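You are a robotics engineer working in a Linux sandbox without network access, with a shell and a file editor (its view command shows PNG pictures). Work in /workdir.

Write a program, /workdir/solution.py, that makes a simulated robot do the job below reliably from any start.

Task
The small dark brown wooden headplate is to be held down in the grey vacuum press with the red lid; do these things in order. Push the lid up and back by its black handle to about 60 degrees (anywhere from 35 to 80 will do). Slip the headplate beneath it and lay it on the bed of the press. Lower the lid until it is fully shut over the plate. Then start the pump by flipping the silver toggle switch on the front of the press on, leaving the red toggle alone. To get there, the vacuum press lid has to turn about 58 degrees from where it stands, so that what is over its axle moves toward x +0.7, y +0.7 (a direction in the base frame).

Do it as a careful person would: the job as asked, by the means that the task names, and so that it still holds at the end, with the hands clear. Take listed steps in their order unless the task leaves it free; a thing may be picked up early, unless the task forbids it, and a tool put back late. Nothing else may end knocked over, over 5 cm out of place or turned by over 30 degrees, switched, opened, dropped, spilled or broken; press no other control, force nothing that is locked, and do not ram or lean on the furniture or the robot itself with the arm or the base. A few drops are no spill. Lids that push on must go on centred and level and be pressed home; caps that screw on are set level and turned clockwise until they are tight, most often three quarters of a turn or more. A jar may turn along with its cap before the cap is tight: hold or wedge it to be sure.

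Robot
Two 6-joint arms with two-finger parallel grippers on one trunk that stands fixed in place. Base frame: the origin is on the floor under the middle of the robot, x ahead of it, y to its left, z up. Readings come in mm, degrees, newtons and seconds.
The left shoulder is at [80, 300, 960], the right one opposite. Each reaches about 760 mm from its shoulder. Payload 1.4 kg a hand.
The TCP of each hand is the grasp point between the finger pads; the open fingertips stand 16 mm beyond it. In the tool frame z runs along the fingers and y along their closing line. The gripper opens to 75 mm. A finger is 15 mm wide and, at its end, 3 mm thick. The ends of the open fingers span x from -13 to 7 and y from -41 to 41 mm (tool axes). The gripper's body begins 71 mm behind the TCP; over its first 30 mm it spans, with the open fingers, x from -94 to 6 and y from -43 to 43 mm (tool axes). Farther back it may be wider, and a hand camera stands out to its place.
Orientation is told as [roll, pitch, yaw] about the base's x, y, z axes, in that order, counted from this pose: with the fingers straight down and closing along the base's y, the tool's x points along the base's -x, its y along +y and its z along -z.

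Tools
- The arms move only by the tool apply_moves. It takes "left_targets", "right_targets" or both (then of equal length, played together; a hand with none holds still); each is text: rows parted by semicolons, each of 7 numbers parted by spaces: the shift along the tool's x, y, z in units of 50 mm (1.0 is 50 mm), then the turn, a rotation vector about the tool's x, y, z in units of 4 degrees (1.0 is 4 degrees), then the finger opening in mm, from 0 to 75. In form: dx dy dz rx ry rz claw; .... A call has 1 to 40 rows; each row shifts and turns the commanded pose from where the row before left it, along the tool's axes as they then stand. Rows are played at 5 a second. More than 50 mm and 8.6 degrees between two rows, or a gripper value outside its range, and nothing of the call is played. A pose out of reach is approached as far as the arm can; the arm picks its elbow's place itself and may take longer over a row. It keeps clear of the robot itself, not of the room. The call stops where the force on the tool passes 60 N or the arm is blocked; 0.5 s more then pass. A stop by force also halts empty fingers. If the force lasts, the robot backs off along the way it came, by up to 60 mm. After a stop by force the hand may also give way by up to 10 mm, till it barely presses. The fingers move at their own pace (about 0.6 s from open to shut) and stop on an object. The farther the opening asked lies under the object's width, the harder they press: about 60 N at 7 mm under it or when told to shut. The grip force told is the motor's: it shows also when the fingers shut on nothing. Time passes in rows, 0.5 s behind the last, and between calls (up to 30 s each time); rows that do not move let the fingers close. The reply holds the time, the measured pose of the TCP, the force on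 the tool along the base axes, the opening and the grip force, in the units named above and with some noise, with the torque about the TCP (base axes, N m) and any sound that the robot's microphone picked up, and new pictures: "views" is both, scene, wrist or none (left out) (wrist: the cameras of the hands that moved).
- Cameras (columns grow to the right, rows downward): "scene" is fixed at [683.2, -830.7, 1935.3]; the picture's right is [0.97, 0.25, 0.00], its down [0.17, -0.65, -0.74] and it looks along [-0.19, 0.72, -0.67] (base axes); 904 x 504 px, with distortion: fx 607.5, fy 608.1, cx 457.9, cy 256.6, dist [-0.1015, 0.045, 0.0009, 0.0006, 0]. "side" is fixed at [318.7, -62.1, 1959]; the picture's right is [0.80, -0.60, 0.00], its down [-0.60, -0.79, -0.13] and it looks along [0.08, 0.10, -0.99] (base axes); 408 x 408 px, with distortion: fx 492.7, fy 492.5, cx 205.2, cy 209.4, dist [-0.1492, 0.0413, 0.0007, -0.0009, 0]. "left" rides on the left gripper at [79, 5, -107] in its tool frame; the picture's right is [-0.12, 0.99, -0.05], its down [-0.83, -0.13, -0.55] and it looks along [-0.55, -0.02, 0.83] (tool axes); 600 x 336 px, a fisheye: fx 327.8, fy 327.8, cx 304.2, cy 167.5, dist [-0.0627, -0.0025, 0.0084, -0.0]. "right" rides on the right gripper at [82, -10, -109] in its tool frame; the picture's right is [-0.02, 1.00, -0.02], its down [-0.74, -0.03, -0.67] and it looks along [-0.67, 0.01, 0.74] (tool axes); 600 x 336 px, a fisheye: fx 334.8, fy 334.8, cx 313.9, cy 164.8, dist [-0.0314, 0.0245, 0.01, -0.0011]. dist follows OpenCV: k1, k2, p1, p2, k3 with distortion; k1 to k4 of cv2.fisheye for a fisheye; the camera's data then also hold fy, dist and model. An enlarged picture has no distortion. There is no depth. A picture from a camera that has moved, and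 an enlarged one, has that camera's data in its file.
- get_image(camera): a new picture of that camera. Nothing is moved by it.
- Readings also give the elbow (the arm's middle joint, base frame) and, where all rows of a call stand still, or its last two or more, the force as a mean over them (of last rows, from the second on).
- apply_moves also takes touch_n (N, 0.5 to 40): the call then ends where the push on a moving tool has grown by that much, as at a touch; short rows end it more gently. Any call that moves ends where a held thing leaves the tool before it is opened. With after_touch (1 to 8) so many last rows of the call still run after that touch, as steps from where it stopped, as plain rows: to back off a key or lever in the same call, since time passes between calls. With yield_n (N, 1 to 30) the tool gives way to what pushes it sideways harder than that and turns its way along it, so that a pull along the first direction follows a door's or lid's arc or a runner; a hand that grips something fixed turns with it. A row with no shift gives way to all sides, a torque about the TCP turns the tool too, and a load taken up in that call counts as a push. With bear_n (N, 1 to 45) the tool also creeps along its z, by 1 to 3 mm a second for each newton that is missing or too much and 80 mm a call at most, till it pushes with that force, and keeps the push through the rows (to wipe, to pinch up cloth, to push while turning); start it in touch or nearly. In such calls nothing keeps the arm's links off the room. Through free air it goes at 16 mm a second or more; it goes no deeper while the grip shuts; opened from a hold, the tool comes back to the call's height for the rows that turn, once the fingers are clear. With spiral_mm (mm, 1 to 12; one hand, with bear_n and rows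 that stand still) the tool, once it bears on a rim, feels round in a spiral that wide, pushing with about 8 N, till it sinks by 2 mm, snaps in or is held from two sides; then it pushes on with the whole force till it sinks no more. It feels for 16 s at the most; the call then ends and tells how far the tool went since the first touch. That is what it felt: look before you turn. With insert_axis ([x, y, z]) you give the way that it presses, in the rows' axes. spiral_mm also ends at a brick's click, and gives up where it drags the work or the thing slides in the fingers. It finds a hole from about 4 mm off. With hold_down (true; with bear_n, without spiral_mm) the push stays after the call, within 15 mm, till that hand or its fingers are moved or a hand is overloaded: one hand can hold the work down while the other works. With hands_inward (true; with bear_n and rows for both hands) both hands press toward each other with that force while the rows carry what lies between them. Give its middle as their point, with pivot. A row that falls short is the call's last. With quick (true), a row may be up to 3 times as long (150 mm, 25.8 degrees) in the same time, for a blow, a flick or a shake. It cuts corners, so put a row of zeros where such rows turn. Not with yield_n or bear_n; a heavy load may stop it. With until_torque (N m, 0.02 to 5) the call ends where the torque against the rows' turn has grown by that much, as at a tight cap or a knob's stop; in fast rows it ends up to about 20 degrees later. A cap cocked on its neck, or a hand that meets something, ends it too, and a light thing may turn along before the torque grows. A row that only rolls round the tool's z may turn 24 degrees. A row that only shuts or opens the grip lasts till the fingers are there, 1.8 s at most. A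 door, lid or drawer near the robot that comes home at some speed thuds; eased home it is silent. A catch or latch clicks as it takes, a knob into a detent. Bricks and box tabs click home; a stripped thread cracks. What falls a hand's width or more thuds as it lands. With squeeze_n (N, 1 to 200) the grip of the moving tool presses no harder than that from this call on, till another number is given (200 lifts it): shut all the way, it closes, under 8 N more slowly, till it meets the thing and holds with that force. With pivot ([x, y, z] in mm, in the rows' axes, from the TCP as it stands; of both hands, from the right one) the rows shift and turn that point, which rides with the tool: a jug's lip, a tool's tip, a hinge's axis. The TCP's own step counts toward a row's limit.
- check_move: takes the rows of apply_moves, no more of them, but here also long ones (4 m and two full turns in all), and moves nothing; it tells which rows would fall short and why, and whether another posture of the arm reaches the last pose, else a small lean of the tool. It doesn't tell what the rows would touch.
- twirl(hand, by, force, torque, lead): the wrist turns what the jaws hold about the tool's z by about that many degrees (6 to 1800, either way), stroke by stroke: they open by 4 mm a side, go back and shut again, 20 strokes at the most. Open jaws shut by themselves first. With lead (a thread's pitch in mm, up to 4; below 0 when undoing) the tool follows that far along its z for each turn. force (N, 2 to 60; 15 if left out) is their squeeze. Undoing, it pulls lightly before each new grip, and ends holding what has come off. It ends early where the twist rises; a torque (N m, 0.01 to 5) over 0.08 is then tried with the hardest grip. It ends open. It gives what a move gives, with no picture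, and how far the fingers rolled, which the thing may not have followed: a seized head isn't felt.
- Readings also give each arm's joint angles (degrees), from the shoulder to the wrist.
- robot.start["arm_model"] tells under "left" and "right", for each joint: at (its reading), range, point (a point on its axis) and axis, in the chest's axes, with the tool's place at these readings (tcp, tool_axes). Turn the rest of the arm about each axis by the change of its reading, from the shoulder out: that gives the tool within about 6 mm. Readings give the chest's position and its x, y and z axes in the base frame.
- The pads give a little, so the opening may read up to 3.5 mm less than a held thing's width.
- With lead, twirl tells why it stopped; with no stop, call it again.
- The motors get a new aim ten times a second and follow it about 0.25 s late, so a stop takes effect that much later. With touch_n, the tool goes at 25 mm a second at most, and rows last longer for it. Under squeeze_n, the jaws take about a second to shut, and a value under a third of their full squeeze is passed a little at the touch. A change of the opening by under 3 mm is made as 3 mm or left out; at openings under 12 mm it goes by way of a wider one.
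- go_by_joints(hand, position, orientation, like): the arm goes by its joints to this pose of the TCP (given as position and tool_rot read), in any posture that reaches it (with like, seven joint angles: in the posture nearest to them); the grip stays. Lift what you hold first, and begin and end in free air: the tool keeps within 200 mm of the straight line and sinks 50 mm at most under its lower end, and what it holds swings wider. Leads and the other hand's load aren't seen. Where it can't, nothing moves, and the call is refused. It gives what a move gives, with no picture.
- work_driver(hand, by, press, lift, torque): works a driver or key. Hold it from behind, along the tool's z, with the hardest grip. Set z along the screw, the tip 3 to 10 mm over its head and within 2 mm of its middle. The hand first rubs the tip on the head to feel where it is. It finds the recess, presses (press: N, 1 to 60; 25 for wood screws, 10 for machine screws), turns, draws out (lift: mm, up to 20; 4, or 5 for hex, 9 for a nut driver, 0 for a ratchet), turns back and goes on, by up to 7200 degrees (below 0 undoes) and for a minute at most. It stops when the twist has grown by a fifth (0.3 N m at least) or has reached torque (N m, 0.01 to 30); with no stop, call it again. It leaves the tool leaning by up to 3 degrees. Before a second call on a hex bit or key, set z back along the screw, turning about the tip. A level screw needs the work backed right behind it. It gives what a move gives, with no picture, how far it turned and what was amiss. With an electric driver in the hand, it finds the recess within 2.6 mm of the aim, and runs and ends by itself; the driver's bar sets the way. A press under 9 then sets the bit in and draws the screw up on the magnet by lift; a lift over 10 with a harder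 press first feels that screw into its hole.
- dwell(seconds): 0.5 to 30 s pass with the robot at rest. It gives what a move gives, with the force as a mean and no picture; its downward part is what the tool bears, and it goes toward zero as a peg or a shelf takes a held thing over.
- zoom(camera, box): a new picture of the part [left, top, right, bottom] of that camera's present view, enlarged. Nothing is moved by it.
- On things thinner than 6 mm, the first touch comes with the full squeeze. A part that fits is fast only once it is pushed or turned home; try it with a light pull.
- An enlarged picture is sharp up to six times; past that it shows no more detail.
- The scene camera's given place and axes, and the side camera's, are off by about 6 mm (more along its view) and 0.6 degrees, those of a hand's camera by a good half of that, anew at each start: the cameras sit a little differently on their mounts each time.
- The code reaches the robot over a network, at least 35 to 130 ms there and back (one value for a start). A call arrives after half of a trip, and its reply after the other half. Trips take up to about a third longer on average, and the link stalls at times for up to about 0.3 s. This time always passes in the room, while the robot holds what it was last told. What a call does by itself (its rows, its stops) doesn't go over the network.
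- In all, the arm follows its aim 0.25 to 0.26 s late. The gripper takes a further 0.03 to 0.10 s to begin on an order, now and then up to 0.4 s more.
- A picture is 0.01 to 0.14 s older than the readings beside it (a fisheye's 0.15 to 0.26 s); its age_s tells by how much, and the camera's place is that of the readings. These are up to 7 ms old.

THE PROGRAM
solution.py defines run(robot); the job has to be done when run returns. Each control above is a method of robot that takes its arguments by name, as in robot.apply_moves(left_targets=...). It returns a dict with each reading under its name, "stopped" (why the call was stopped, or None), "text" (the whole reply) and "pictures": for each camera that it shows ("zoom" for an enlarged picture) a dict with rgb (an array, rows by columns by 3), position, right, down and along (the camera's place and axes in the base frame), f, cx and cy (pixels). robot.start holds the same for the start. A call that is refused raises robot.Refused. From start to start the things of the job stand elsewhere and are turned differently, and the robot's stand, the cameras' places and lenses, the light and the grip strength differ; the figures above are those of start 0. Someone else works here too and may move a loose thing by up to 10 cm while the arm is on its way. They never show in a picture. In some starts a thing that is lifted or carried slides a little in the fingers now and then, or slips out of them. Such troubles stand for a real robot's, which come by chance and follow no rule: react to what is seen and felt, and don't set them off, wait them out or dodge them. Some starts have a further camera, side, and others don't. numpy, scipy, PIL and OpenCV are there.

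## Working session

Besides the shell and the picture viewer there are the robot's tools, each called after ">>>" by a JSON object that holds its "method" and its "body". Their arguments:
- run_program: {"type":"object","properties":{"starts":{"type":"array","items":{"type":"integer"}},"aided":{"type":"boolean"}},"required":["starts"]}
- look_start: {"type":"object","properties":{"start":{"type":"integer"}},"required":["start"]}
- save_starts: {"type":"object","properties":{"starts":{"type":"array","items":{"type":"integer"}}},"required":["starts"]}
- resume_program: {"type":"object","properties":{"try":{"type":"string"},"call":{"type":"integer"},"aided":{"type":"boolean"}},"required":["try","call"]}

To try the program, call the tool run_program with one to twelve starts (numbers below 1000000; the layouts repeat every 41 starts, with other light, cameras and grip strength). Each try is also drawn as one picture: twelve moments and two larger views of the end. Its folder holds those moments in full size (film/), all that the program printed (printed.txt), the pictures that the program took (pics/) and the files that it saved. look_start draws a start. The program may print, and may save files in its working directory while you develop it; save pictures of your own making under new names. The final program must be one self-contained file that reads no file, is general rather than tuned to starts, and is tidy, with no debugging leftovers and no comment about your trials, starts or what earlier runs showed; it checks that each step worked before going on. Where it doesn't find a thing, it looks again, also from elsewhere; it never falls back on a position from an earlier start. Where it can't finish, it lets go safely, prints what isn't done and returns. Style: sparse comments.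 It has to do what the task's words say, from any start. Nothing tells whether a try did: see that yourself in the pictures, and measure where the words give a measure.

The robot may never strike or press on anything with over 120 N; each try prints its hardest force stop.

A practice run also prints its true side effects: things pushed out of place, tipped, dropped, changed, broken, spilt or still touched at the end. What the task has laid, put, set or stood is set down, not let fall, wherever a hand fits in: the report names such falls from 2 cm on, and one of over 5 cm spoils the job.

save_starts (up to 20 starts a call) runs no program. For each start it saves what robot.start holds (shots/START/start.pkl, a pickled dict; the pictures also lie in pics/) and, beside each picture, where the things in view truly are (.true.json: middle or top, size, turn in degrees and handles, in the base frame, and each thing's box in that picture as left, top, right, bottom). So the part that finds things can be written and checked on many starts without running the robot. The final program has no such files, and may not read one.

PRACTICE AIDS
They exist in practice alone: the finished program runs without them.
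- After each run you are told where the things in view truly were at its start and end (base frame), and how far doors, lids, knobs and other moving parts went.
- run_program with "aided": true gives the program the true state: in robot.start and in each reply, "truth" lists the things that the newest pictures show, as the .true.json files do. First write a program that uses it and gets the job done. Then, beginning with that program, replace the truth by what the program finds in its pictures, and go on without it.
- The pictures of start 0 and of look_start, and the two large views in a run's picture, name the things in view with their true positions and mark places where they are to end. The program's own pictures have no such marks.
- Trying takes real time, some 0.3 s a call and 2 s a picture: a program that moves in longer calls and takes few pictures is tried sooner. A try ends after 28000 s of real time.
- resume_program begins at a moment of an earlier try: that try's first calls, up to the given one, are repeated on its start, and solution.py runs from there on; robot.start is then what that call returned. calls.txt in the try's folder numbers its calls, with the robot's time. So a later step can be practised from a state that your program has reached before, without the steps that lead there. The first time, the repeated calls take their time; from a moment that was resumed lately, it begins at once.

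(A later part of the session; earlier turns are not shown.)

```bash
cd /workdir && cat src/f_arm.py
```

```text
from e_see import *  # build

STIFFNESS = np.array([80, 80, 80, 10, 10, 10]) * 1000 * np.radians(1)**2
DROOP, FLEX = np.array([0, 0.45, 0.45, 0, 0, 0]), np.array([0, 0.0065, 0, 0, -0.002, 0])
ROW_UNITS = np.array([50, 50, 50, 4, 4, 4])
DOWN = np.diag([-1.0, 1.0, -1.0])


class Setback(Exception):
    """A step went wrong in a way that a new attempt may mend."""


def distance(a, b):
    """Difference of two poses in mm, a degree counting as one."""
    return np.linalg.norm(to_step(inv(a) @ b))


class Arm:
    """Moves one arm. Joint angles are the true ones, and poses are in the press frame."""

    def __init__(self, robot, hand, survey):
        self.robot, self.hand, self.survey = robot, hand, survey
        self.reading = robot.start
        self.chain = Chain(robot.start["arm_model"][hand], np.array(robot.start["chest position"]))
        self.aim = self.as_read()
        self.home = self.chain.solve(self.aim)
        self.mount = inv(self.aim) @ View(robot.start["pictures"][hand]).pose
        self.gap, self.load, self.way_out = WIDE, None, None
        self.sightings, self.sighted_at = 0, self.home

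    def read(self, name):
        return self.reading[f"{self.hand}_{name}"]

    def as_read(self):
        rot = Rotation.from_euler("xyz", self.read("tool_rot"), degrees=True).as_matrix()
        return frame(rot @ DOWN, self.read("position"))

    def offsets(self, read, state=None):
        """How far the joints are from their readings. Each has an error of its own; a shift of the whole arm
        cancels these at the first pose, but fades where it would take much turning, as with a straight elbow."""
        own = self.survey.error((self.hand, "joints"), state) + DROOP
        home, true = self.chain.tool([self.home, self.home + own])[:, :3, 3]
        stand = np.r_[home - true - 2 * EX, 0, -own[1] - 0.8 * own[2], -own[0]]
        stand += self.survey.error((self.hand, "stand"), state)
        tool = self.chain.tool(np.maximum(read, [-360, -360, 2 - self.chain.crook, -360, -360, -360]))
        nudged = frame(at=home) @ from_step(stand / 1e4) @ frame(at=-home) @ tool
        moved = 1e4 * (self.chain.solve(nudged) - self.chain.solve(tool))
        return own + FLEX * (read - self.home) + moved / np.maximum(np.abs(moved).max(-1, keepdims=True) / 7.7, 1)

    def joints(self, as_read=None, state=None):
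        read = self.chain.solve(self.as_read() if as_read is None else as_read)
        return read + self.offsets(read, state)

    def to_reading(self, q, rounds=6):
        read = q - self.offsets(q)
        for _ in range(rounds):
            read += 0.7 * (q - self.offsets(read) - read)
        return read

    def spare(self, q):
        return np.minimum(self.chain.spare(q), self.chain.spare(self.to_reading(q, 1)))

    def lens(self, state=None):
        return self.mount @ from_step(self.survey.error((self.hand, "lens"), state))

    def here(self):
        return inv(self.survey.press()) @ self.chain.tool(self.joints())

    def solve(self, poses):
        return self.chain.solve(self.survey.press() @ poses)

    def balls(self):
        centres, radii = arm_balls(self.chain, self.joints(), hand_balls(self.lens(), WIDE, self.load))
        return carry(inv(self.survey.press()), centres), radii

    def play(self, path):
        """Aims at one set of joint angles after the other."""
        marks = [self.aim]
        for pose in self.chain.tool(self.to_reading(np.array(path))):
            step = to_step(inv(marks[-1]) @ pose)
            parts = int(max(np.linalg.norm(step[:3]) / 40, np.linalg.norm(step[3:]) / 8)) + 1
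            marks += [between(marks[-1], pose, (k + 1) / parts) for k in range(parts)]
        rows = [np.r_[to_step(inv(a) @ b) / ROW_UNITS, self.gap] for a, b in zip(marks, marks[1:])]
        for first in range(0, len(rows), 40):
            stopped = self.send(rows[first:first + 40])
            if stopped:
                self.aim = self.as_read()
                if "left the tool" not in stopped:
                    raise Setback(f"the {self.hand} arm was {stopped}")
                if self.load is not None:
                    raise Setback("the headplate slipped")
                done = first + int(re.search(r"\d+|$", stopped).group() or 1)
                return self.play(self.joints(np.array(marks[done:] or marks[-1:])))
        self.aim = marks[-1]

    def send(self, rows, **options):
        text = ";".join(" ".join(f"{x:.5f}" for x in row) for row in rows)
        self.reading = self.robot.apply_moves(**{f"{self.hand}_targets": text}, **options)
        return self.reading["stopped"]

    def grip(self, gap, **options):
        self.gap = gap
        if self.send([(0, 0, 0, 0, 0, 0, gap)] * 2, **options):
            self.aim = self.as_read()
        return self.read("finger_gap")

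    def pause(self, seconds=0.5):
        self.reading = self.robot.dwell(seconds=seconds)

    def follow(self, path):
        """Plays a path that begins where the arm stands."""
        self.aim = self.as_read()
        self.play(path)

    def line(self, pose, step=12.0):
        here = self.here()
        parts = int(distance(here, pose) / step) + 1
        self.follow(self.solve(np.array([between(here, pose, (k + 1) / parts) for k in range(parts)])))

    def settle(self, pose, tolerance=1.8):
        """Goes straight to a pose in free air, and takes out what friction leaves of the way."""
        self.line(pose)
        added = np.zeros(6)
        for attempt in range(8):
            miss = to_step(inv(self.here()) @ pose)
            added += miss
            if np.linalg.norm(miss) < tolerance + 0.25 * attempt or np.linalg.norm(added) > 30:
                break
            self.line(pose)
        if distance(self.here(), pose) > tolerance + 4:
            self.line(self.here() @ from_step(miss - added))
            raise Setback(f"the {self.hand} hand is held up")

    def lead(self, q, force):
        """How far the soft joints must be aimed ahead to push with a force, and the give in mm."""
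        points = self.chain.tool(q[..., None, :] + 0.01 * np.eye(7, 6))[..., :3, 3]
        slope = (points[..., :6, :] - points[..., 6:, :]) @ self.survey.press()[:3, :3] / 0.01
        ahead = slope @ force / STIFFNESS
        return ahead, (ahead[..., None] * slope).sum(-2)

    def push(self, q, force, pace=12.0):
        read = np.clip(self.to_reading(q) + self.lead(q, force)[0], self.chain.low + 1, self.chain.high - 1)
        read[2] = max(read[2], 6 - self.chain.crook)
        start, aim = self.joints(self.aim), read + self.offsets(read)
        self.play(np.linspace(start, aim, int(Space.length([start, aim]) / pace) + 2)[1:])

    def drive(self, poses, contact, stride, most, bearing=np.zeros(3), easing=0.0, finish=0.0):
        """Moves a load along poses, with the push that makes the point of contact keep up; easing is the push
        (N/mm) that the load is expected to lose. The tool also bears across its way, and with finish it creeps
        up to the end and presses home. Tells the share of the way that was done."""
        points = carry(poses, contact)
        ways, bearing = unit(np.gradient(points, axis=0)), np.broadcast_to(bearing, points.shape)
        marks = np.r_[0, np.cumsum(np.linalg.norm(np.diff(points, axis=0), axis=1))]
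        force, step, seat, before = 0.0, 3.0, 0.0, None
        for _ in range(120):
            point = carry(self.here(), contact)
            n = np.linalg.norm(points - point, axis=1).argmin()
            done, sunk = marks[n] + (point - points[n]) @ ways[n], (point - points[n]) @ unit(bearing[n])
            left, lurch = marks[-1] - done, 1.0
            if sunk > min(seat + 9, 13) or np.linalg.norm(np.cross(point - points[n], ways[n])) > 20:
                raise Setback(f"the {self.hand} hand slipped off")
            if left < (4 if finish else 1.5) or force > (finish if finish and left < 9 else most):
                break
            if before is not None and done < before + min(0.4 * step, 1.2):
                force, step = force + 0.6 + 0.1 * abs(force), step / 2
            elif before is not None:
                give = max(self.lead(self.joints(), ways[n])[1] @ ways[n], 1.0)
                force += np.clip(0.9 * (before + step - done) / give, -3, 3)
                step, lurch = min(2 * (done - before), stride), max((done - before) / step, 1)
            step, before = max(min(step, (0.3 if finish else 0.7) * left) / lurch, 2), done
            goal, force, seat = np.abs(marks - done - step).argmin(), force - easing * step, (seat + sunk) / 2
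            pose = frame(at=seat * unit(bearing[goal])) @ poses[goal]
            self.push(self.solve(pose), force * ways[goal] + bearing[goal], 1 + 0.4 * step)
        if finish and left < 9:
            self.push(self.solve(poses[-1]), finish * ways[-1] + bearing[-1], 1.5)
        return done / marks[-1]

    def relax(self):
        """Takes the aim back to where the arm is, so that nothing springs when the grip opens."""
        self.push(self.joints(), np.zeros(3))

    def withdraw(self):
        """Leaves a place of contact by way_out, a shift in the tool frame."""
        pose = self.here() @ frame(at=self.way_out)
        try:
            self.line(pose)
        except Setback:
            self.way_out = (inv(self.here()) @ pose)[:3, 3]
            raise
        self.way_out = None

    def let_go(self):
        """Eases off, frees whatever is between the fingers, and withdraws."""
        self.relax()
        if self.load is None and self.read("finger_gap") > self.gap + 2:
            self.grip(min(self.read("finger_gap") * 1.2 + 6, WIDE))
        self.withdraw()
```

```bash
cd /workdir && cat src/h_plan.py
```

```text
from g_cell import *  # build

TIP_GAP = 5.5
TIP = np.array([0.75, 0.0, 20.0])
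RETREAT = np.array([0.0, 0.0, -30.0])
Stroke = collections.namedtuple("Stroke", "cost arm bite first last")


def handle_poses(setting, bite):
    """Tool poses with the handle's bar at the fingertips: bite mm deep between them or, with no bite, in the
    notch of the nearly shut tips. A setting is the lid's angle, the place along the bar, and pitch, yaw and roll."""
    angle, along, pitch, yaw, roll = np.moveaxis(setting, -1, 0)
    rot = turn(2, yaw) @ turn(1, 90) @ turn(2, roll)
    corner = 6.25 * np.abs(rot[..., 1, 2]) + 4 * (1 - rot[..., 0, 2])
    seat = frame(rot, np.stack([bite - corner, along, 0 * along], -1) - rot @ TIP)
    return frame(turn(1, pitch), carry(lid_frame(angle), BAR)) @ seat


def handle_gap(bite):
    return TIP_GAP + 1.5 * bite


def rate_handle(cell, arm, settings, bite, opening, free, care):
    """Costs and stages of settings at one angle of the lid; free adds the way to and from the bar."""
    angle, along, pitch, yaw, roll = settings.T
    gap = handle_gap(bite) if free else 9
    poses = [handle_poses(settings, bite) @ frame(at=back * RETREAT) for back in ((0, 0.5, 1) if free else (0,))]
    posts = carry(lid_frame(angle[0]), [(BAR[0], y, z) for y in (-POST, POST) for z in (44, 52, 60)])
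    room = finger_distance(carry(inv(np.array(poses)), posts), gap).min((0, -1)) - 3.6
    slant = np.abs(angle - pitch + (-45 if opening else 15))
    cost = (slant / 28)**2 + (yaw / 40)**2 + (along / 24)**2 + np.maximum(5 - room, 0) / 2
    good = (room > care) & (slant < 66 + 3 * bite - 8 * care) & (yaw * np.sign(roll) < 40)
    space = cell.space(arm, gap, slack=5 * care, lid=angle[0], spare=[HANDLE_BOX])
    return np.where(good, cost, np.inf), [(space, pose, 7 * care) for pose in poses]


def plan_stroke(cell, arm, end, bite, care):
    """The best way for an arm to swing the lid to an angle, or None. Care, up to 1, scales the margins."""
    start, opening = cell.lid, end > cell.lid
    tops = np.column_stack(grid([max(start, end)], range(-24, 25, 8), range(-12, 81, 3), range(-70, 71, 5), (-90, 90)))
    tops = tops[arm.chain.spare(arm.solve(handle_poses(tops, bite))) > 0]
    if not len(tops):
        return None
    top_costs, top_stages = rate_handle(cell, arm, tops, bite, opening, True, care)
    changes = np.column_stack(grid([-abs(end - start)], [0], range(-70, 21, 5), range(-50, 51, 10), [0]))
    strokes = []
    for _ in range(3):
        top_cost, n = choose(arm, top_costs, top_stages, 1.5 * care)
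        if n is None:
            break
        rated = [rate_handle(cell, arm, tops[n] + k * changes, bite, opening, k == 1, care) for k in (1, 0.7, 0.4, 0.2)]
        costs = np.mean([costs for costs, _ in rated], 0) + np.abs(changes[:, 3]) / 50
        cost, m = choose(arm, costs, [stage for _, stages in rated for stage in stages], 1.5 * care)
        if m is not None:
            ends = [tops[n], tops[n] + changes[m]]
            strokes.append(Stroke(top_cost + cost, arm, bite, *(ends[::-1] if opening else ends)))
        top_costs[np.linalg.norm((tops - tops[n])[:, 2:], axis=1) < 25] = np.inf
    return min(strokes, key=lambda stroke: stroke.cost, default=None)


def plan_flipping(cell, arm):
    """Cost, tool pose and point of contact for lifting the pump's lever on the side of the shut fingers."""
    side, yaw, pitch, roll = grid((-1, 1), range(-100, 61, 8), range(-16, 41, 4), range(-30, 31, 6))
    rot = turn(2, yaw) @ turn(1, 90 + pitch) @ turn(2, 90 * side + roll)
    face, contact = (np.array(v) * np.c_[side**2, side, side**2] for v in ((-0.12, 1, 0.17), (-5, 9, 4)))
    poses = frame(rot, carry(lever_frame(-THROW), LEVER_TIP)) @ frame(at=-contact)
    tilt = np.degrees(np.arccos(unit((rot @ face[..., None])[..., 0]) @ turn(1, -10)[:, 2]))
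    give = arm.lead(arm.solve(poses), EZ)[1][:, 2]
    space = cell.space(arm, 0, slack=5, spare=[PUMP_BOX, LITTER_BOX])
    stages = [(space, shift(x, 0, z) @ poses, 10) for x, z in ((0, 0), (0, -8), (-35, -8), (0, 30))]
    cost, n = choose(arm, np.where(tilt < 50, (tilt / 15)**2 + give / 2, np.inf), stages)
    return (cost, None, None) if n is None else (cost, poses[n], contact[n])


def plate_grips():
    """Tool poses in the plate's frame that take it by its long sides, and their costs."""
    end, along, lean = grid((0, 180), range(-48, 49, 16), range(-40, 81, 8))
    rot = turn(1, 180 - lean)
    tips = rot @ FINGER_OUTLINE[5:7].T
    at = np.c_[along - 8 * rot[:, 0, 2], 0 * along, 3.5 - PLATE_HALF[2] - tips[:, 2].min(1)]
    return frame(turn(2, end)) @ frame(rot, at), (along / 32)**2 + (lean / 60)**2


GRIPS, GRIP_COSTS = plate_grips()
HOVER, LOW_HOVER = shift(0, 0, 44), shift(0, 0, 16)
Move = collections.namedtuple("Move", "cost arm grip goal sliding")


def lowering(cell, arm, poses, load=None, hover=HOVER):
    """Stages for setting the fingers, and a load, down on a floor from above."""
    spare = [LITTER_BOX]
    return [(cell.space(arm, WIDE, None, 1000, spare=spare), poses, 7),
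            (cell.space(arm, WIDE, load, spare=spare + [BENCH_BOX] + [BODY_BOX] * (load is not None)), poses, 5),
            (cell.space(arm, WIDE, load, spare=spare), frame(at=hover[:3, 3] / 2) @ poses, 6),
            (cell.space(arm, WIDE, load, spare=spare), hover @ poses, 8)]


def plan_laying(cell, arm, grip):
    """Cost, tool pose and hover for laying the plate, held so, as near the middle of the bed as the arm gets.
    Where the lid leaves little room, the plate goes in lower and is let go with one end still raised."""
    for extra, hover, tips, lifts in ((0, HOVER, (0, -6, 6), [0]), (4, LOW_HOVER, (0, -6, 6, -12, 12), (0, 7, 14))):
        x, y, yaw, tip, lift = grid(range(-60, 13, 12), range(-90, 91, 18), range(0, 360, 10), tips, lifts)
        plates = frame(turn(2, yaw) @ turn(1, tip), np.c_[x, y, lift])
        reach = np.abs(plates[:, :3, :3]) @ PLATE_HALF
        plates[:, 2, 3] += reach[:, 2]
        poses = plates @ grip
        keep = (np.abs(np.c_[x, y]) + reach[:, :2] <= BED_HALF).all(1) & (poses[:, 0, 2] > -0.1)
        keep &= plates[:, 2, 3] < PLATE_HALF[2] + 15
        poses, cost = poses[keep], (np.hypot(x, y) / 16 + np.abs(tip) / 2 + lift)[keep]
        cost, n = choose(arm, cost, lowering(cell, arm, poses, inv(grip), hover))
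        if n is not None:
            return cost + extra, poses[n], hover
    return np.inf, None, HOVER


def taking_costs(cell, arm, plates, grip_costs):
    """Table of what each grip costs with the plate at each pose."""
    costs = np.full((len(plates), len(GRIPS)), np.inf)
    tried = np.isfinite(grip_costs)
    poses = (plates[:, None] @ GRIPS[tried]).reshape(-1, 4, 4)
    rated = rate(arm, np.tile(grip_costs[tried], len(plates)), lowering(cell, arm, poses))
    costs[:, tried] = rated.reshape(len(plates), tried.sum())
    return costs


def bench_spots(plate, turns):
    """Poses on the bench, on the plate's side of the press, to which it could be moved."""
    x, y, yaw = grid(range(-150, 101, 25), range(236, 321, 14), turns)
    rot = turn(2, yaw + heading(plate))
    reach = np.abs(rot) @ PLATE_HALF
    fits = (x - reach[:, 0] > -195) & (y + reach[:, 1] < 360) & (y - reach[:, 1] > 204)
    return frame(rot, np.c_[x, y * np.sign(plate[1, 3]), 0 * x + BENCH_Z + PLATE_HALF[2]])[fits]


def plan_sliding(cell, arm, goal):
    """Cost and tool pose, in the plate's frame, for sliding the plate to goal under the shut fingertips."""
    along, yaw, pitch, roll = grid((-40, -20, 0, 20, 40), range(-120, 121, 10), range(25, 91, 8), range(0, 360, 30))
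    rot = turn(2, yaw) @ turn(1, 90 + pitch) @ turn(2, roll)
    tips = carry(frame(rot), [(x, y, 15.5) for x in (-5.5, 7) for y in (-2, 2)])
    lowest = tips[np.arange(len(tips)), tips[..., 2].argmin(1)]
    poses = frame(rot, carry(cell.plate, np.c_[along, 0 * along, 0 * along + PLATE_HALF[2]]) - lowest)
    space = cell.space(arm, 0, slack=14, spare=[LITTER_BOX])
    way = goal[:3, 3] - cell.plate[:3, 3]
    stages = [(space, up @ frame(at=share * way) @ poses, 14) for share in (0, 0.5, 1) for up in (np.eye(4), HOVER)]
    cost, n = choose(arm, np.abs(along) / 30 + np.abs(pitch - 55) / 30, stages)
    return cost, None if n is None else inv(cell.plate) @ poses[n]


def plan_plate(cell):
    """The next move: onto the bed (no goal), or first to a place on the bench from where that can be done."""
    laying, taking, moves = {}, {}, []
    for arm in cell.arms:
        laying[arm] = np.tile([plan_laying(cell, arm, grip)[0] for grip in GRIPS[:len(GRIPS) // 2]], 2)
    least = min((GRIP_COSTS + costs).min() for costs in laying.values())
    if np.isinf(least):
        return None
    for arm in cell.arms:
        laying[arm] -= least
        taking[arm] = taking_costs(cell, arm, cell.plate[None], GRIP_COSTS)[0]
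        total = taking[arm] + laying[arm]
        moves.append(Move(total.min(), arm, GRIPS[total.argmin()], None, False))

    def onward(spots):
        costs = [taking_costs(cell, arm, spots, GRIP_COSTS + laying[arm]).min(1) for arm in cell.arms]
        return np.min(costs, 0) + np.linalg.norm(spots[:, :3, 3] - cell.plate[:3, 3], axis=1) / 150

    if min(move.cost for move in moves) > 7:
        spots = bench_spots(cell.plate, range(-105, 106, 15))
        later = onward(spots)
        spots, later = spots[np.argsort(later)[:60]], np.sort(later)[:60]
        for arm in cell.arms:
            total = taking_costs(cell, arm, spots, taking[arm]) + later[:, None]
            spot, grip = np.unravel_index(total.argmin(), total.shape)
            moves.append(Move(total.min() + 6, arm, GRIPS[grip], spots[spot], False))
    if min(move.cost for move in moves) > 14:
        spots = bench_spots(cell.plate, [0])
        nearer = np.min([taking_costs(cell, arm, spots, GRIP_COSTS).min(1) for arm in cell.arms], 0) + 11
        later = np.minimum(onward(spots), nearer)
        later[np.linalg.norm(spots[:, :3, 3] - cell.plate[:3, 3], axis=1) < 25] = np.inf
        for spot, arm in itertools.product(np.argsort(later)[:3], cell.arms):
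            cost, pose = plan_sliding(cell, arm, spots[spot])
            moves.append(Move(cost + later[spot] + 11, arm, pose, spots[spot], True))
    best = min(moves, key=lambda move: move.cost)
    return best if np.isfinite(best.cost) else None
```

```bash
cd /workdir && cat src/g_cell.py src/z_dbg.py; cat mk; cat t20.py; cat off.py
```

```text
from f_arm import *  # build

REST = np.array([0.0, -30.0, 105.0, 75.0, 0.0, 0.0])


class Cell:
    """What is known of the press, the plate and the arms, and the means to look and to get about."""

    def __init__(self, robot):
        self.robot, self.survey = robot, Survey()
        self.arms = [Arm(robot, hand, self.survey) for hand in HANDS]
        pictures = robot.start["pictures"]
        self.cameras = {name: View(pictures[name]) for name in ("side", "scene") if name in pictures}
        self.lid, self.lid_doubt = 0.0, 3.0
        self.plate = None
        self.viewpoints = []

    def mask_arms(self, view, arms):
        for arm in arms:
            centres, radii = arm.balls()
            for centre, radius in zip(carry(inv(view.pose) @ self.survey.press(), centres), radii):
                view.hide(centre[None], radius[None] + 8)
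        return view

    def enlarge(self, camera, whole, seen, radius):
        """An enlarged picture of a ball around a point, given in the frame of the camera's whole view."""
        half = np.minimum(whole.focal[0] * radius / np.linalg.norm(seen), whole.size / 2)
        centre = np.clip(whole.pixels(seen), half, whole.size - half)
        box = [int(x) for x in np.r_[centre - half, centre + half]]
        return View(self.robot.zoom(camera=camera, box=box)["pictures"]["zoom"])

    def fixed_view(self, camera, point=(0, 0, 0), radius=300):
        """An enlarged picture, and the press's pose in it as a function of the survey's state."""
        whole, survey = self.cameras[camera], self.survey
        view = self.enlarge(camera, whole, carry(inv(whole.pose) @ survey.press(), point), radius)
        self.mask_arms(view, self.arms)
        return view, lambda state: inv(view.pose @ from_step(survey.error(camera, state))) @ survey.press(state)

    def hand_view(self, arm):
        arm.pause()
        view = View(self.robot.get_image(camera=arm.hand)["pictures"][arm.hand])
        self.survey.loosen(arm.hand, 0.1 + min(Space.length([arm.joints(), arm.sighted_at]) / 300, 1))
        as_read, arm.sighted_at = arm.as_read(), arm.joints()
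        self.mask_hand(arm, view)

        def press_pose(state):
            return inv(arm.chain.tool(arm.joints(as_read, state)) @ arm.lens(state)) @ self.survey.press(state)

        return view, press_pose

    def mask_hand(self, arm, view):
        """Checks how the camera sits by the outline of the open fingers, and masks the gripper."""
        body = np.array([(x, y, -72) for x in (-90, 0) for y in range(-60, 61, 30)])
        view.hide(carry(inv(arm.lens()), body), np.full(len(body), 11.0))
        fingers = finger_solids(arm.read("finger_gap"))
        if arm.gap == WIDE and arm.sightings < 4:
            modes = self.survey.modes(lambda state: inv(arm.lens(state)))
            fit = Fit(view, fingers, [], lambda p: {"hand": inv(arm.lens(self.survey.state + modes @ p))}, 6)
            if fit.share > 0.55:
                self.survey.learn(modes, fit)
        for finger in fingers:
            corners = finger.corners
            dense = np.linspace(corners, np.roll(corners, -1, 0), 6, axis=1).reshape(-1, 3)
            outline = view.pixels(carry(inv(arm.lens()), dense[6:-6])).round().astype(np.int32)
            cv2.fillPoly(view.hidden, [outline], 255)
            cv2.polylines(view.hidden, [outline], True, 255, 13)

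    def look(self, source, *where):
        """Takes a picture with an arm or a fixed camera, and lays the press over it."""
        view, pose = self.hand_view(source) if source in self.arms else self.fixed_view(source, *where)
        modes, fits = self.survey.modes(pose), []
        for wide, lid, doubt in ((1, self.lid, self.lid_doubt), (1, 0, 1), (1, 45, 10), (3, self.lid, 3)):

            def place(p):
                press = pose(self.survey.state + wide * modes @ p[:6])
                return {"press": press, "lid": press @ lid_frame(lid + doubt * p[6])}

            fit = Fit(view, PRESS_SOLIDS + LID_SOLIDS, BACKDROP, place, 7)
            fits.append((fit.score - 6 * bool(fits), fit, wide, lid, doubt))
            if fit.share > 0.75:
                break
        _, fit, wide, lid, doubt = max(fits, key=lambda found: found[0])
        if fit.share > 0.55 and fit.found.sum() > 30:
            self.survey.cov += (wide**2 - 1) * modes @ modes.T
            self.survey.learn(wide * modes, fit)
            count, share = fit.support(LID_SOLIDS)
            if count > 20 and share > 0.5:
                self.lid, self.lid_doubt = lid + doubt * fit.p[6], max(doubt * np.sqrt(fit.spread[6, 6]), 0.4)
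            if source in self.arms:
                source.sightings += 1
        return view, pose

    def trace(self, sight, solid, pose, doubt):
        """Fits one solid, expected at a pose in the press frame, in a picture that was looked at."""
        view, press_pose = sight
        modes = self.survey.modes(press_pose)

        def place(p):
            press = press_pose(self.survey.state + modes @ p[:6])
            return {"press": press, "lid": press @ lid_frame(self.lid), solid.part: press @ pose @ from_step(p[6:] * doubt)}

        fit = Fit(view, [solid], FIXTURES, place, 12)
        return fit, modes, pose @ from_step(fit.p[6:] * doubt)

    def spot_plate(self, sight):
        """Seeks the plate on the bench and on the bed in one picture. Tells whether it was seen."""
        view, press_pose = sight
        press = press_pose(self.survey.state)
        poses = {"press": press, "lid": press @ lid_frame(self.lid)}
        spots = plate_spots(view, poses, False) + plate_spots(view, poses, True)
        doubt, best = np.array([7, 7, 0, 0, 0, 6]), None
        for spot in spots + ([] if self.plate is None else [self.plate]):
            fit, modes, pose = self.trace(sight, PLATE_SOLID, spot, doubt)
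            sure = (np.sqrt(np.diag(fit.spread)[6:]) * doubt).max() < 5
            if sure and fit.share > 0.65 and fit.found.sum() >= 15 and (not best or fit.score > best[0].score):
                best = fit, modes, pose
        if best:
            self.survey.learn(best[1], best[0])
            self.plate = best[2]
        return bool(best)

    def space(self, arm, gap=WIDE, load=None, slack=0.0, lid=None, spare=()):
        """The room as an arm has to mind it, but for the spared boxes."""
        site = self.survey.press()
        fixed = [box for box in ROOM_BOXES + RIM_BOXES + [PUMP_BOX, LITTER_BOX] if box not in spare]
        moving = [box for box in (LID_BOX, DIAPHRAGM_BOX, HANDLE_BOX) if box not in spare]
        boxes = [(site, fixed), (site @ lid_frame(self.lid if lid is None else lid), moving)]
        return Space(arm, hand_balls(arm.lens(), gap, load, slack), boxes)

    def way(self, arm, goal, allowed=None):
        """A clear path for an arm to joint angles, or None."""
        space = self.space(arm, max(arm.gap, arm.read("finger_gap")), arm.load)
        centres, radii = self.other(arm).balls()
        space.other = carry(self.survey.press(), centres), radii
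        if self.plate is not None and arm.load is None:
            space.boxes.append((self.survey.press() @ self.plate, [(-PLATE_HALF, PLATE_HALF)]))
        for margin in (28, 18, 11) if arm.sightings > 1 else (45, 32, 22):
            path = space.route(arm.joints(), goal, margin, allowed)
            if path is not None:
                return path[1:]
        return None

    def other(self, arm):
        return self.arms[1 - self.arms.index(arm)]

    def travel(self, arm, goal):
        path = self.way(arm, goal)
        if path is None:
            raise Setback(f"no clear way for the {arm.hand} arm")
        arm.follow(path)

    def rest(self, arm):
        if np.abs(arm.joints() - REST).max() > 8:
            self.travel(arm, REST)

    def go(self, arm, pose, gap):
        """Takes a hand to a pose and an opening, the other arm resting."""
        self.rest(self.other(arm))
        if gap < arm.gap:
            arm.grip(gap)
        self.travel(arm, arm.solve(pose))
        if gap > arm.gap:
            arm.grip(gap)

    def look_at(self, arm, point, ranges=(220, 290, 360), heights=(25, 40, 55), bearings=range(-110, 111, 20)):
        """Looks at a point with a hand's camera, from a place that was not used before."""
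        far, height, around, roll = grid(ranges, heights, bearings, range(0, 360, 30))
        rot = turn(2, around) @ turn(1, 90 + height)
        eyes = point - far[:, None] * rot[..., 2]
        cameras = frame(rot @ turn(2, roll) @ turn(0, -9), eyes)
        poses = cameras @ inv(arm.lens())
        origin = frame(at=-np.asarray(point, float))
        free = cast(FIXTURES, {"press": origin, "lid": origin @ lid_frame(self.lid)}, -rot[..., 2])[0] > far
        cost = np.where(free, np.linalg.norm(arm.solve(poses) - arm.joints(), axis=1) / 80, np.inf)
        for eye in self.viewpoints[-3:]:
            cost += np.maximum(180 - np.linalg.norm(eyes - eye, axis=1), 0) / 50
        _, n = choose(arm, cost, [(self.space(arm), poses, 30 if arm.sightings > 1 else 50)])
        if n is None:
            raise Setback(f"the {arm.hand} hand has no place to look from")
        self.viewpoints.append(eyes[n])
        self.go(arm, poses[n], WIDE)
        return self.look(arm)

    def calibrate(self, arm):
        for _ in range(5):
            if arm.sightings > 1:
                return
            self.look_at(arm, (-140, 60, 30))
        raise Setback(f"the {arm.hand} camera doesn't find the press")


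def grid(*axes):
    return [a.ravel() for a in np.meshgrid(*[np.array(axis, float) for axis in axes], indexing="ij")]


def rate(arm, cost, stages, only_best=False, least=1.5):
    """Costs of candidates. Each stage is a space, a pose for every candidate and the clearance that
    it needs. Being near a limit or an obstacle adds to the cost; what can't be done costs infinity."""
    joints, spare = np.zeros((len(stages), len(cost), 6)), np.full(len(cost), 12.0)
    alive = np.flatnonzero(np.isfinite(cost))
    for q, (space, poses, _) in zip(joints, stages):
        q[alive] = arm.solve(poses[alive])
        alive = alive[arm.chain.spare(q[alive]) > least]
        spare[alive] = np.minimum(spare[alive], arm.spare(q[alive]))
        alive = alive[(spare[alive] > least) & space.regular(q[alive])]
    cost, total = cost + (12 - spare) / 5, np.full(len(cost), np.inf)
    alive = alive[np.argsort(cost[alive])]
    for first in range(0, len(alive), 150):
        batch = alive[first:first + 150]
        if only_best and cost[batch[0]] >= total.min():
            break
        room = np.full(len(batch), 14.0)
        for q, (space, _, need) in zip(joints, stages):
            keep = room >= 0
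            room[keep] = np.minimum(room[keep], space.clearance(q[batch[keep]]) - need)
        total[batch] = np.where(room >= 0, cost[batch] + (14 - room) / 4, np.inf)
    return total


def choose(arm, cost, stages, least=1.5):
    """Cost and index of the best candidate; the index is None if there is none."""
    total = rate(arm, cost, stages, True, least)
    return (total.min(), total.argmin()) if np.isfinite(total).any() else (np.inf, None)
import pickle,time,traceback,sys
np.set_printoptions(precision=1,suppress=True,linewidth=200)
_F=open('dbg.txt','w');_S={'n':0,'calls':0,'clock':0,'T':{},'P':None,'job':None,'pics':[]}
def _log(*a): print('%3d %5.1f'%(_S['calls'],_S['clock']),*a,file=_F,flush=True)
def _truth():
    T=_S['T']
    if not T: return ''
    o=''
    if 'vacuum press lid' in T: o+=' [lid %.1f'%T['vacuum press lid']['now']
    if 'vacuum press pump switch' in T: o+=' sw %.0f'%T['vacuum press pump switch']['now']
    if 'walnut headplate' in T and _S['P'] is not None:
        p=T['walnut headplate'];L=inv(_S['P'])@frame(turn(2,p['yaw']),p['centre']);o+=' pl %s %.0f'%(L[:3,3],heading(L))
    return o+']'
class _Robot:
    def __init__(s,r):
        s.r=r;s.start=r.start;s.Refused=r.Refused
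        if 'truth' in r.start:
            T=_S['T']={t['name']:t for t in r.start['truth']}
            L=T['vacuum press lid'];a=unit(L['axis']);R=np.array([[a[1],a[0],0],[-a[0],a[1],0],[0,0,1]]);_S['P']=frame(R,np.array(L['pivot'])-R@HINGE)
    def __getattr__(s,name):
        def call(**k):
            r=getattr(s.r,name)(**k);_S['calls']+=1;_S['clock']=r.get('clock',_S['clock'])
            _S['T'].update({t['name']:t for t in r.get('truth',[])})
            ex=[l for l in r['text'].split('\n') if l and not l.startswith(('left_','right_','chest','clock','left joints','right joints'))]
            if ex and name in('apply_moves','dwell'): _log('   TEXT',ex)
            if name=='apply_moves':
                h='left' if 'left_targets' in k else 'right'
                if np.linalg.norm(r[h+'_ft_force'])>28: _log('   FORCE',r[h+'_ft_force'])
            return r
        return call
_fit=Fit.__init__
def _fit2(s,view,traced,others,place,count,*a,**k):
    _fit(s,view,traced,others,place,count,*a,**k);kind=traced[0].part
    who=sys._getframe(1).f_code.co_name
    if who=='search_press' or (kind=='plate' and sys._getframe(2).f_code.co_name=='spot_plate' and s.share<.4): return
    if not hasattr(view,'dbg'):
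        _S['n']+=1;view.n=_S['n'];view.dbg=(255*(view.rgb[...,::-1]/255.)**.7).astype(np.uint8).copy()
    _log('   fit',view.n,kind,'%.2f'%s.share,int(s.found.sum()),'|p| %.1f'%np.linalg.norm(s.p))
    if s.outline is not None:
        for p,f in zip(view.pixels(s.outline.placed(place(s.p))),s.found): cv2.circle(view.dbg,tuple((p*16).astype(int)),14,((0,255,0) if kind=='press' else (255,255,0)) if f else (255,0,255),-1,cv2.LINE_AA,4)
    cv2.imwrite('f%03d.jpg'%view.n,view.dbg)
Fit.__init__=_fit2
def _wrap(cls,name,before=None,after=None):
    f=getattr(cls,name,None)
    if f is None: return
    def g(s,*a,**k):
        if before: before(s,*a,**k)
        try: r=f(s,*a,**k)
        except Setback as e:
            if name=='settle' or name=='play': _log('  !!',e,to_step(inv(a[0])@s.here()) if name=='settle' else '')
            raise
        if after: after(s,r,*a,**k)
        return r
    setattr(cls,name,g)
_wrap(Arm,'settle',after=lambda s,r,p,*a,**k:_log('  settle',p[:3,3],'miss',to_step(inv(p)@s.here())))
_wrap(Arm,'push',after=lambda s,r,q,f,*a:_log('    push',f,'at',s.here()[:3,3],'off',(s.here()-inv(s.survey.press())@s.chain.tool(q))[:3,3],'F',np.array(s.read('ft_force'))@s.survey.press()[:3,:3],s.read('finger_gap'),_truth()))
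_wrap(Arm,'grip',after=lambda s,r,*a,**k:_log('  grip',a,r))
_wrap(Cell,'travel',after=lambda s,r,arm,*a,**k:_log('  travel',arm.hand,arm.here()[:3,3],arm.joints().round(),_truth()))
_wrap(Job,'carry_to',after=lambda s,r,arm,p:_log('  carry',arm.hand,arm.here()[:3,3],'to',p[:3,3],arm.joints().round(),_truth()))
def _b(s,src,*a,**k): _S['was']=src.here() if src in s.arms else None
_wrap(Cell,'look',_b,lambda s,r,src,*a,**k:_log('  look',getattr(src,'hand',src),'lid %.1f/%.1f'%(s.lid,s.lid_doubt),'' if _S['was'] is None else ('jump',(src.here()-_S['was'])[:3,3],s.survey.error((src.hand,'joints'))),_truth()))
for _n in('spot_plate','check_plate'): _wrap(Job,_n,after=lambda s,r,*a,**k:_log('  plate',r,None if s.plate is None else (s.plate[:3,3],round(heading(s.plate),1).item()),_truth()))
def _b2(s,arm,*a): _S['was']=arm.load
_wrap(Job,'check_load',_b2,lambda s,r,arm,*a:_log('  load',to_step(inv(_S['was'])@arm.load),(arm.here()@arm.load)[:3,3],_truth()))
_wrap(Job,'best_stroke',after=lambda s,r,*a,**k:_log(' stroke',*(r and (r.arm.hand,r.first,r.last,round(float(r.cost),1)) or [None])))
for _n in('raise_hands','open_lid','load_plate','shut_lid','start_pump','leave','back_off'): _wrap(Job,_n,lambda s,*a,_n=_n:_log(_n.upper(),'cpu %.0f'%time.process_time(),_truth()))
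def _dump(s,*a):
    import copy
    j={k:v for k,v in s.__dict__.items() if k not in('robot','arms','cameras','survey')}
    pickle.dump((j,s.survey.__dict__,[{k:(v if k!='reading' else {a:b for a,b in v.items() if a not in('pictures','truth')}) for k,v in a.__dict__.items() if k not in('robot','survey','chain')} for a in s.arms]),open('s%03d.pkl'%_S['calls'],'wb'))
for _n in('back_off','load_plate'): _wrap(Job,_n,_dump)
_pp=plan_plate
def plan_plate(c,*a):
    m=_pp(c,*a);_log(' plan',m and (round(float(m.cost),1),m.arm.hand,m.grip[:3,3],m.grip[:3,2],None if m.goal is None else (m.goal[:3,3],round(heading(m.goal))),m[4:]));return m
_rg=read_gauge
def read_gauge(*a):
    r=_rg(*a);_log('  gauge',r,_truth());return r
_run=run
def run(robot):
    try: _run(_Robot(robot))
    except Exception: traceback.print_exc(file=_F);_F.flush();raise
    _log('END cpu %.0f'%time.process_time())
python build.py a_geom b_kin c_model d_fit e_see f_arm g_cell h_plan i_job $1
from off import *
from i_job import *
from multiprocessing import Pool
def best(c,a,ends,b,care):
    c.lid=a
    for e in ends:
        k=[k for k in (plan_stroke(c,arm,e,b,care) for arm in c.arms) if k]
        if k: return min(k,key=lambda k:k.cost)
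def work(s):
    c=offline(s,Job);o=['%2d'%s];t=time.time()
    for b,care in ((6,1),(0,1),(0,.4)):
      k=best(c,0,(60,58,56,54,52,50,48,46,44,42,40,39,38,37,36),b,care);o+=['||']
      if k:
        o+=[k.arm.hand[0],k.last.astype(int)[:4],round(k.cost),k.arm.solve(handle_poses(k.last,b))[2].round()]
        if k.last[0]>=52: break
    return ' '.join(map(str,o))
with Pool(2) as p: print('\n'.join(p.map(work,map(int,sys.argv[1:]),1)))
from dev import *
import time
class Fake:
    def __init__(s,n): s.start=start(n)
def offline(n,Cell):
    c=Cell(Fake(n));T=truth(n);c.survey.guess=press_truth(T);c.plate=inv(c.survey.guess)@plate_truth(T);c.plate[2,3]=-107;return c
def restore(n,Cell,path):
    c=Cell(Fake(n%41));j,s,A=pickle.load(open(path,'rb'));c.__dict__.update(j);c.survey.__dict__.update(s)
    for a,d in zip(c.arms,A): a.__dict__.update(d)
    return c
```

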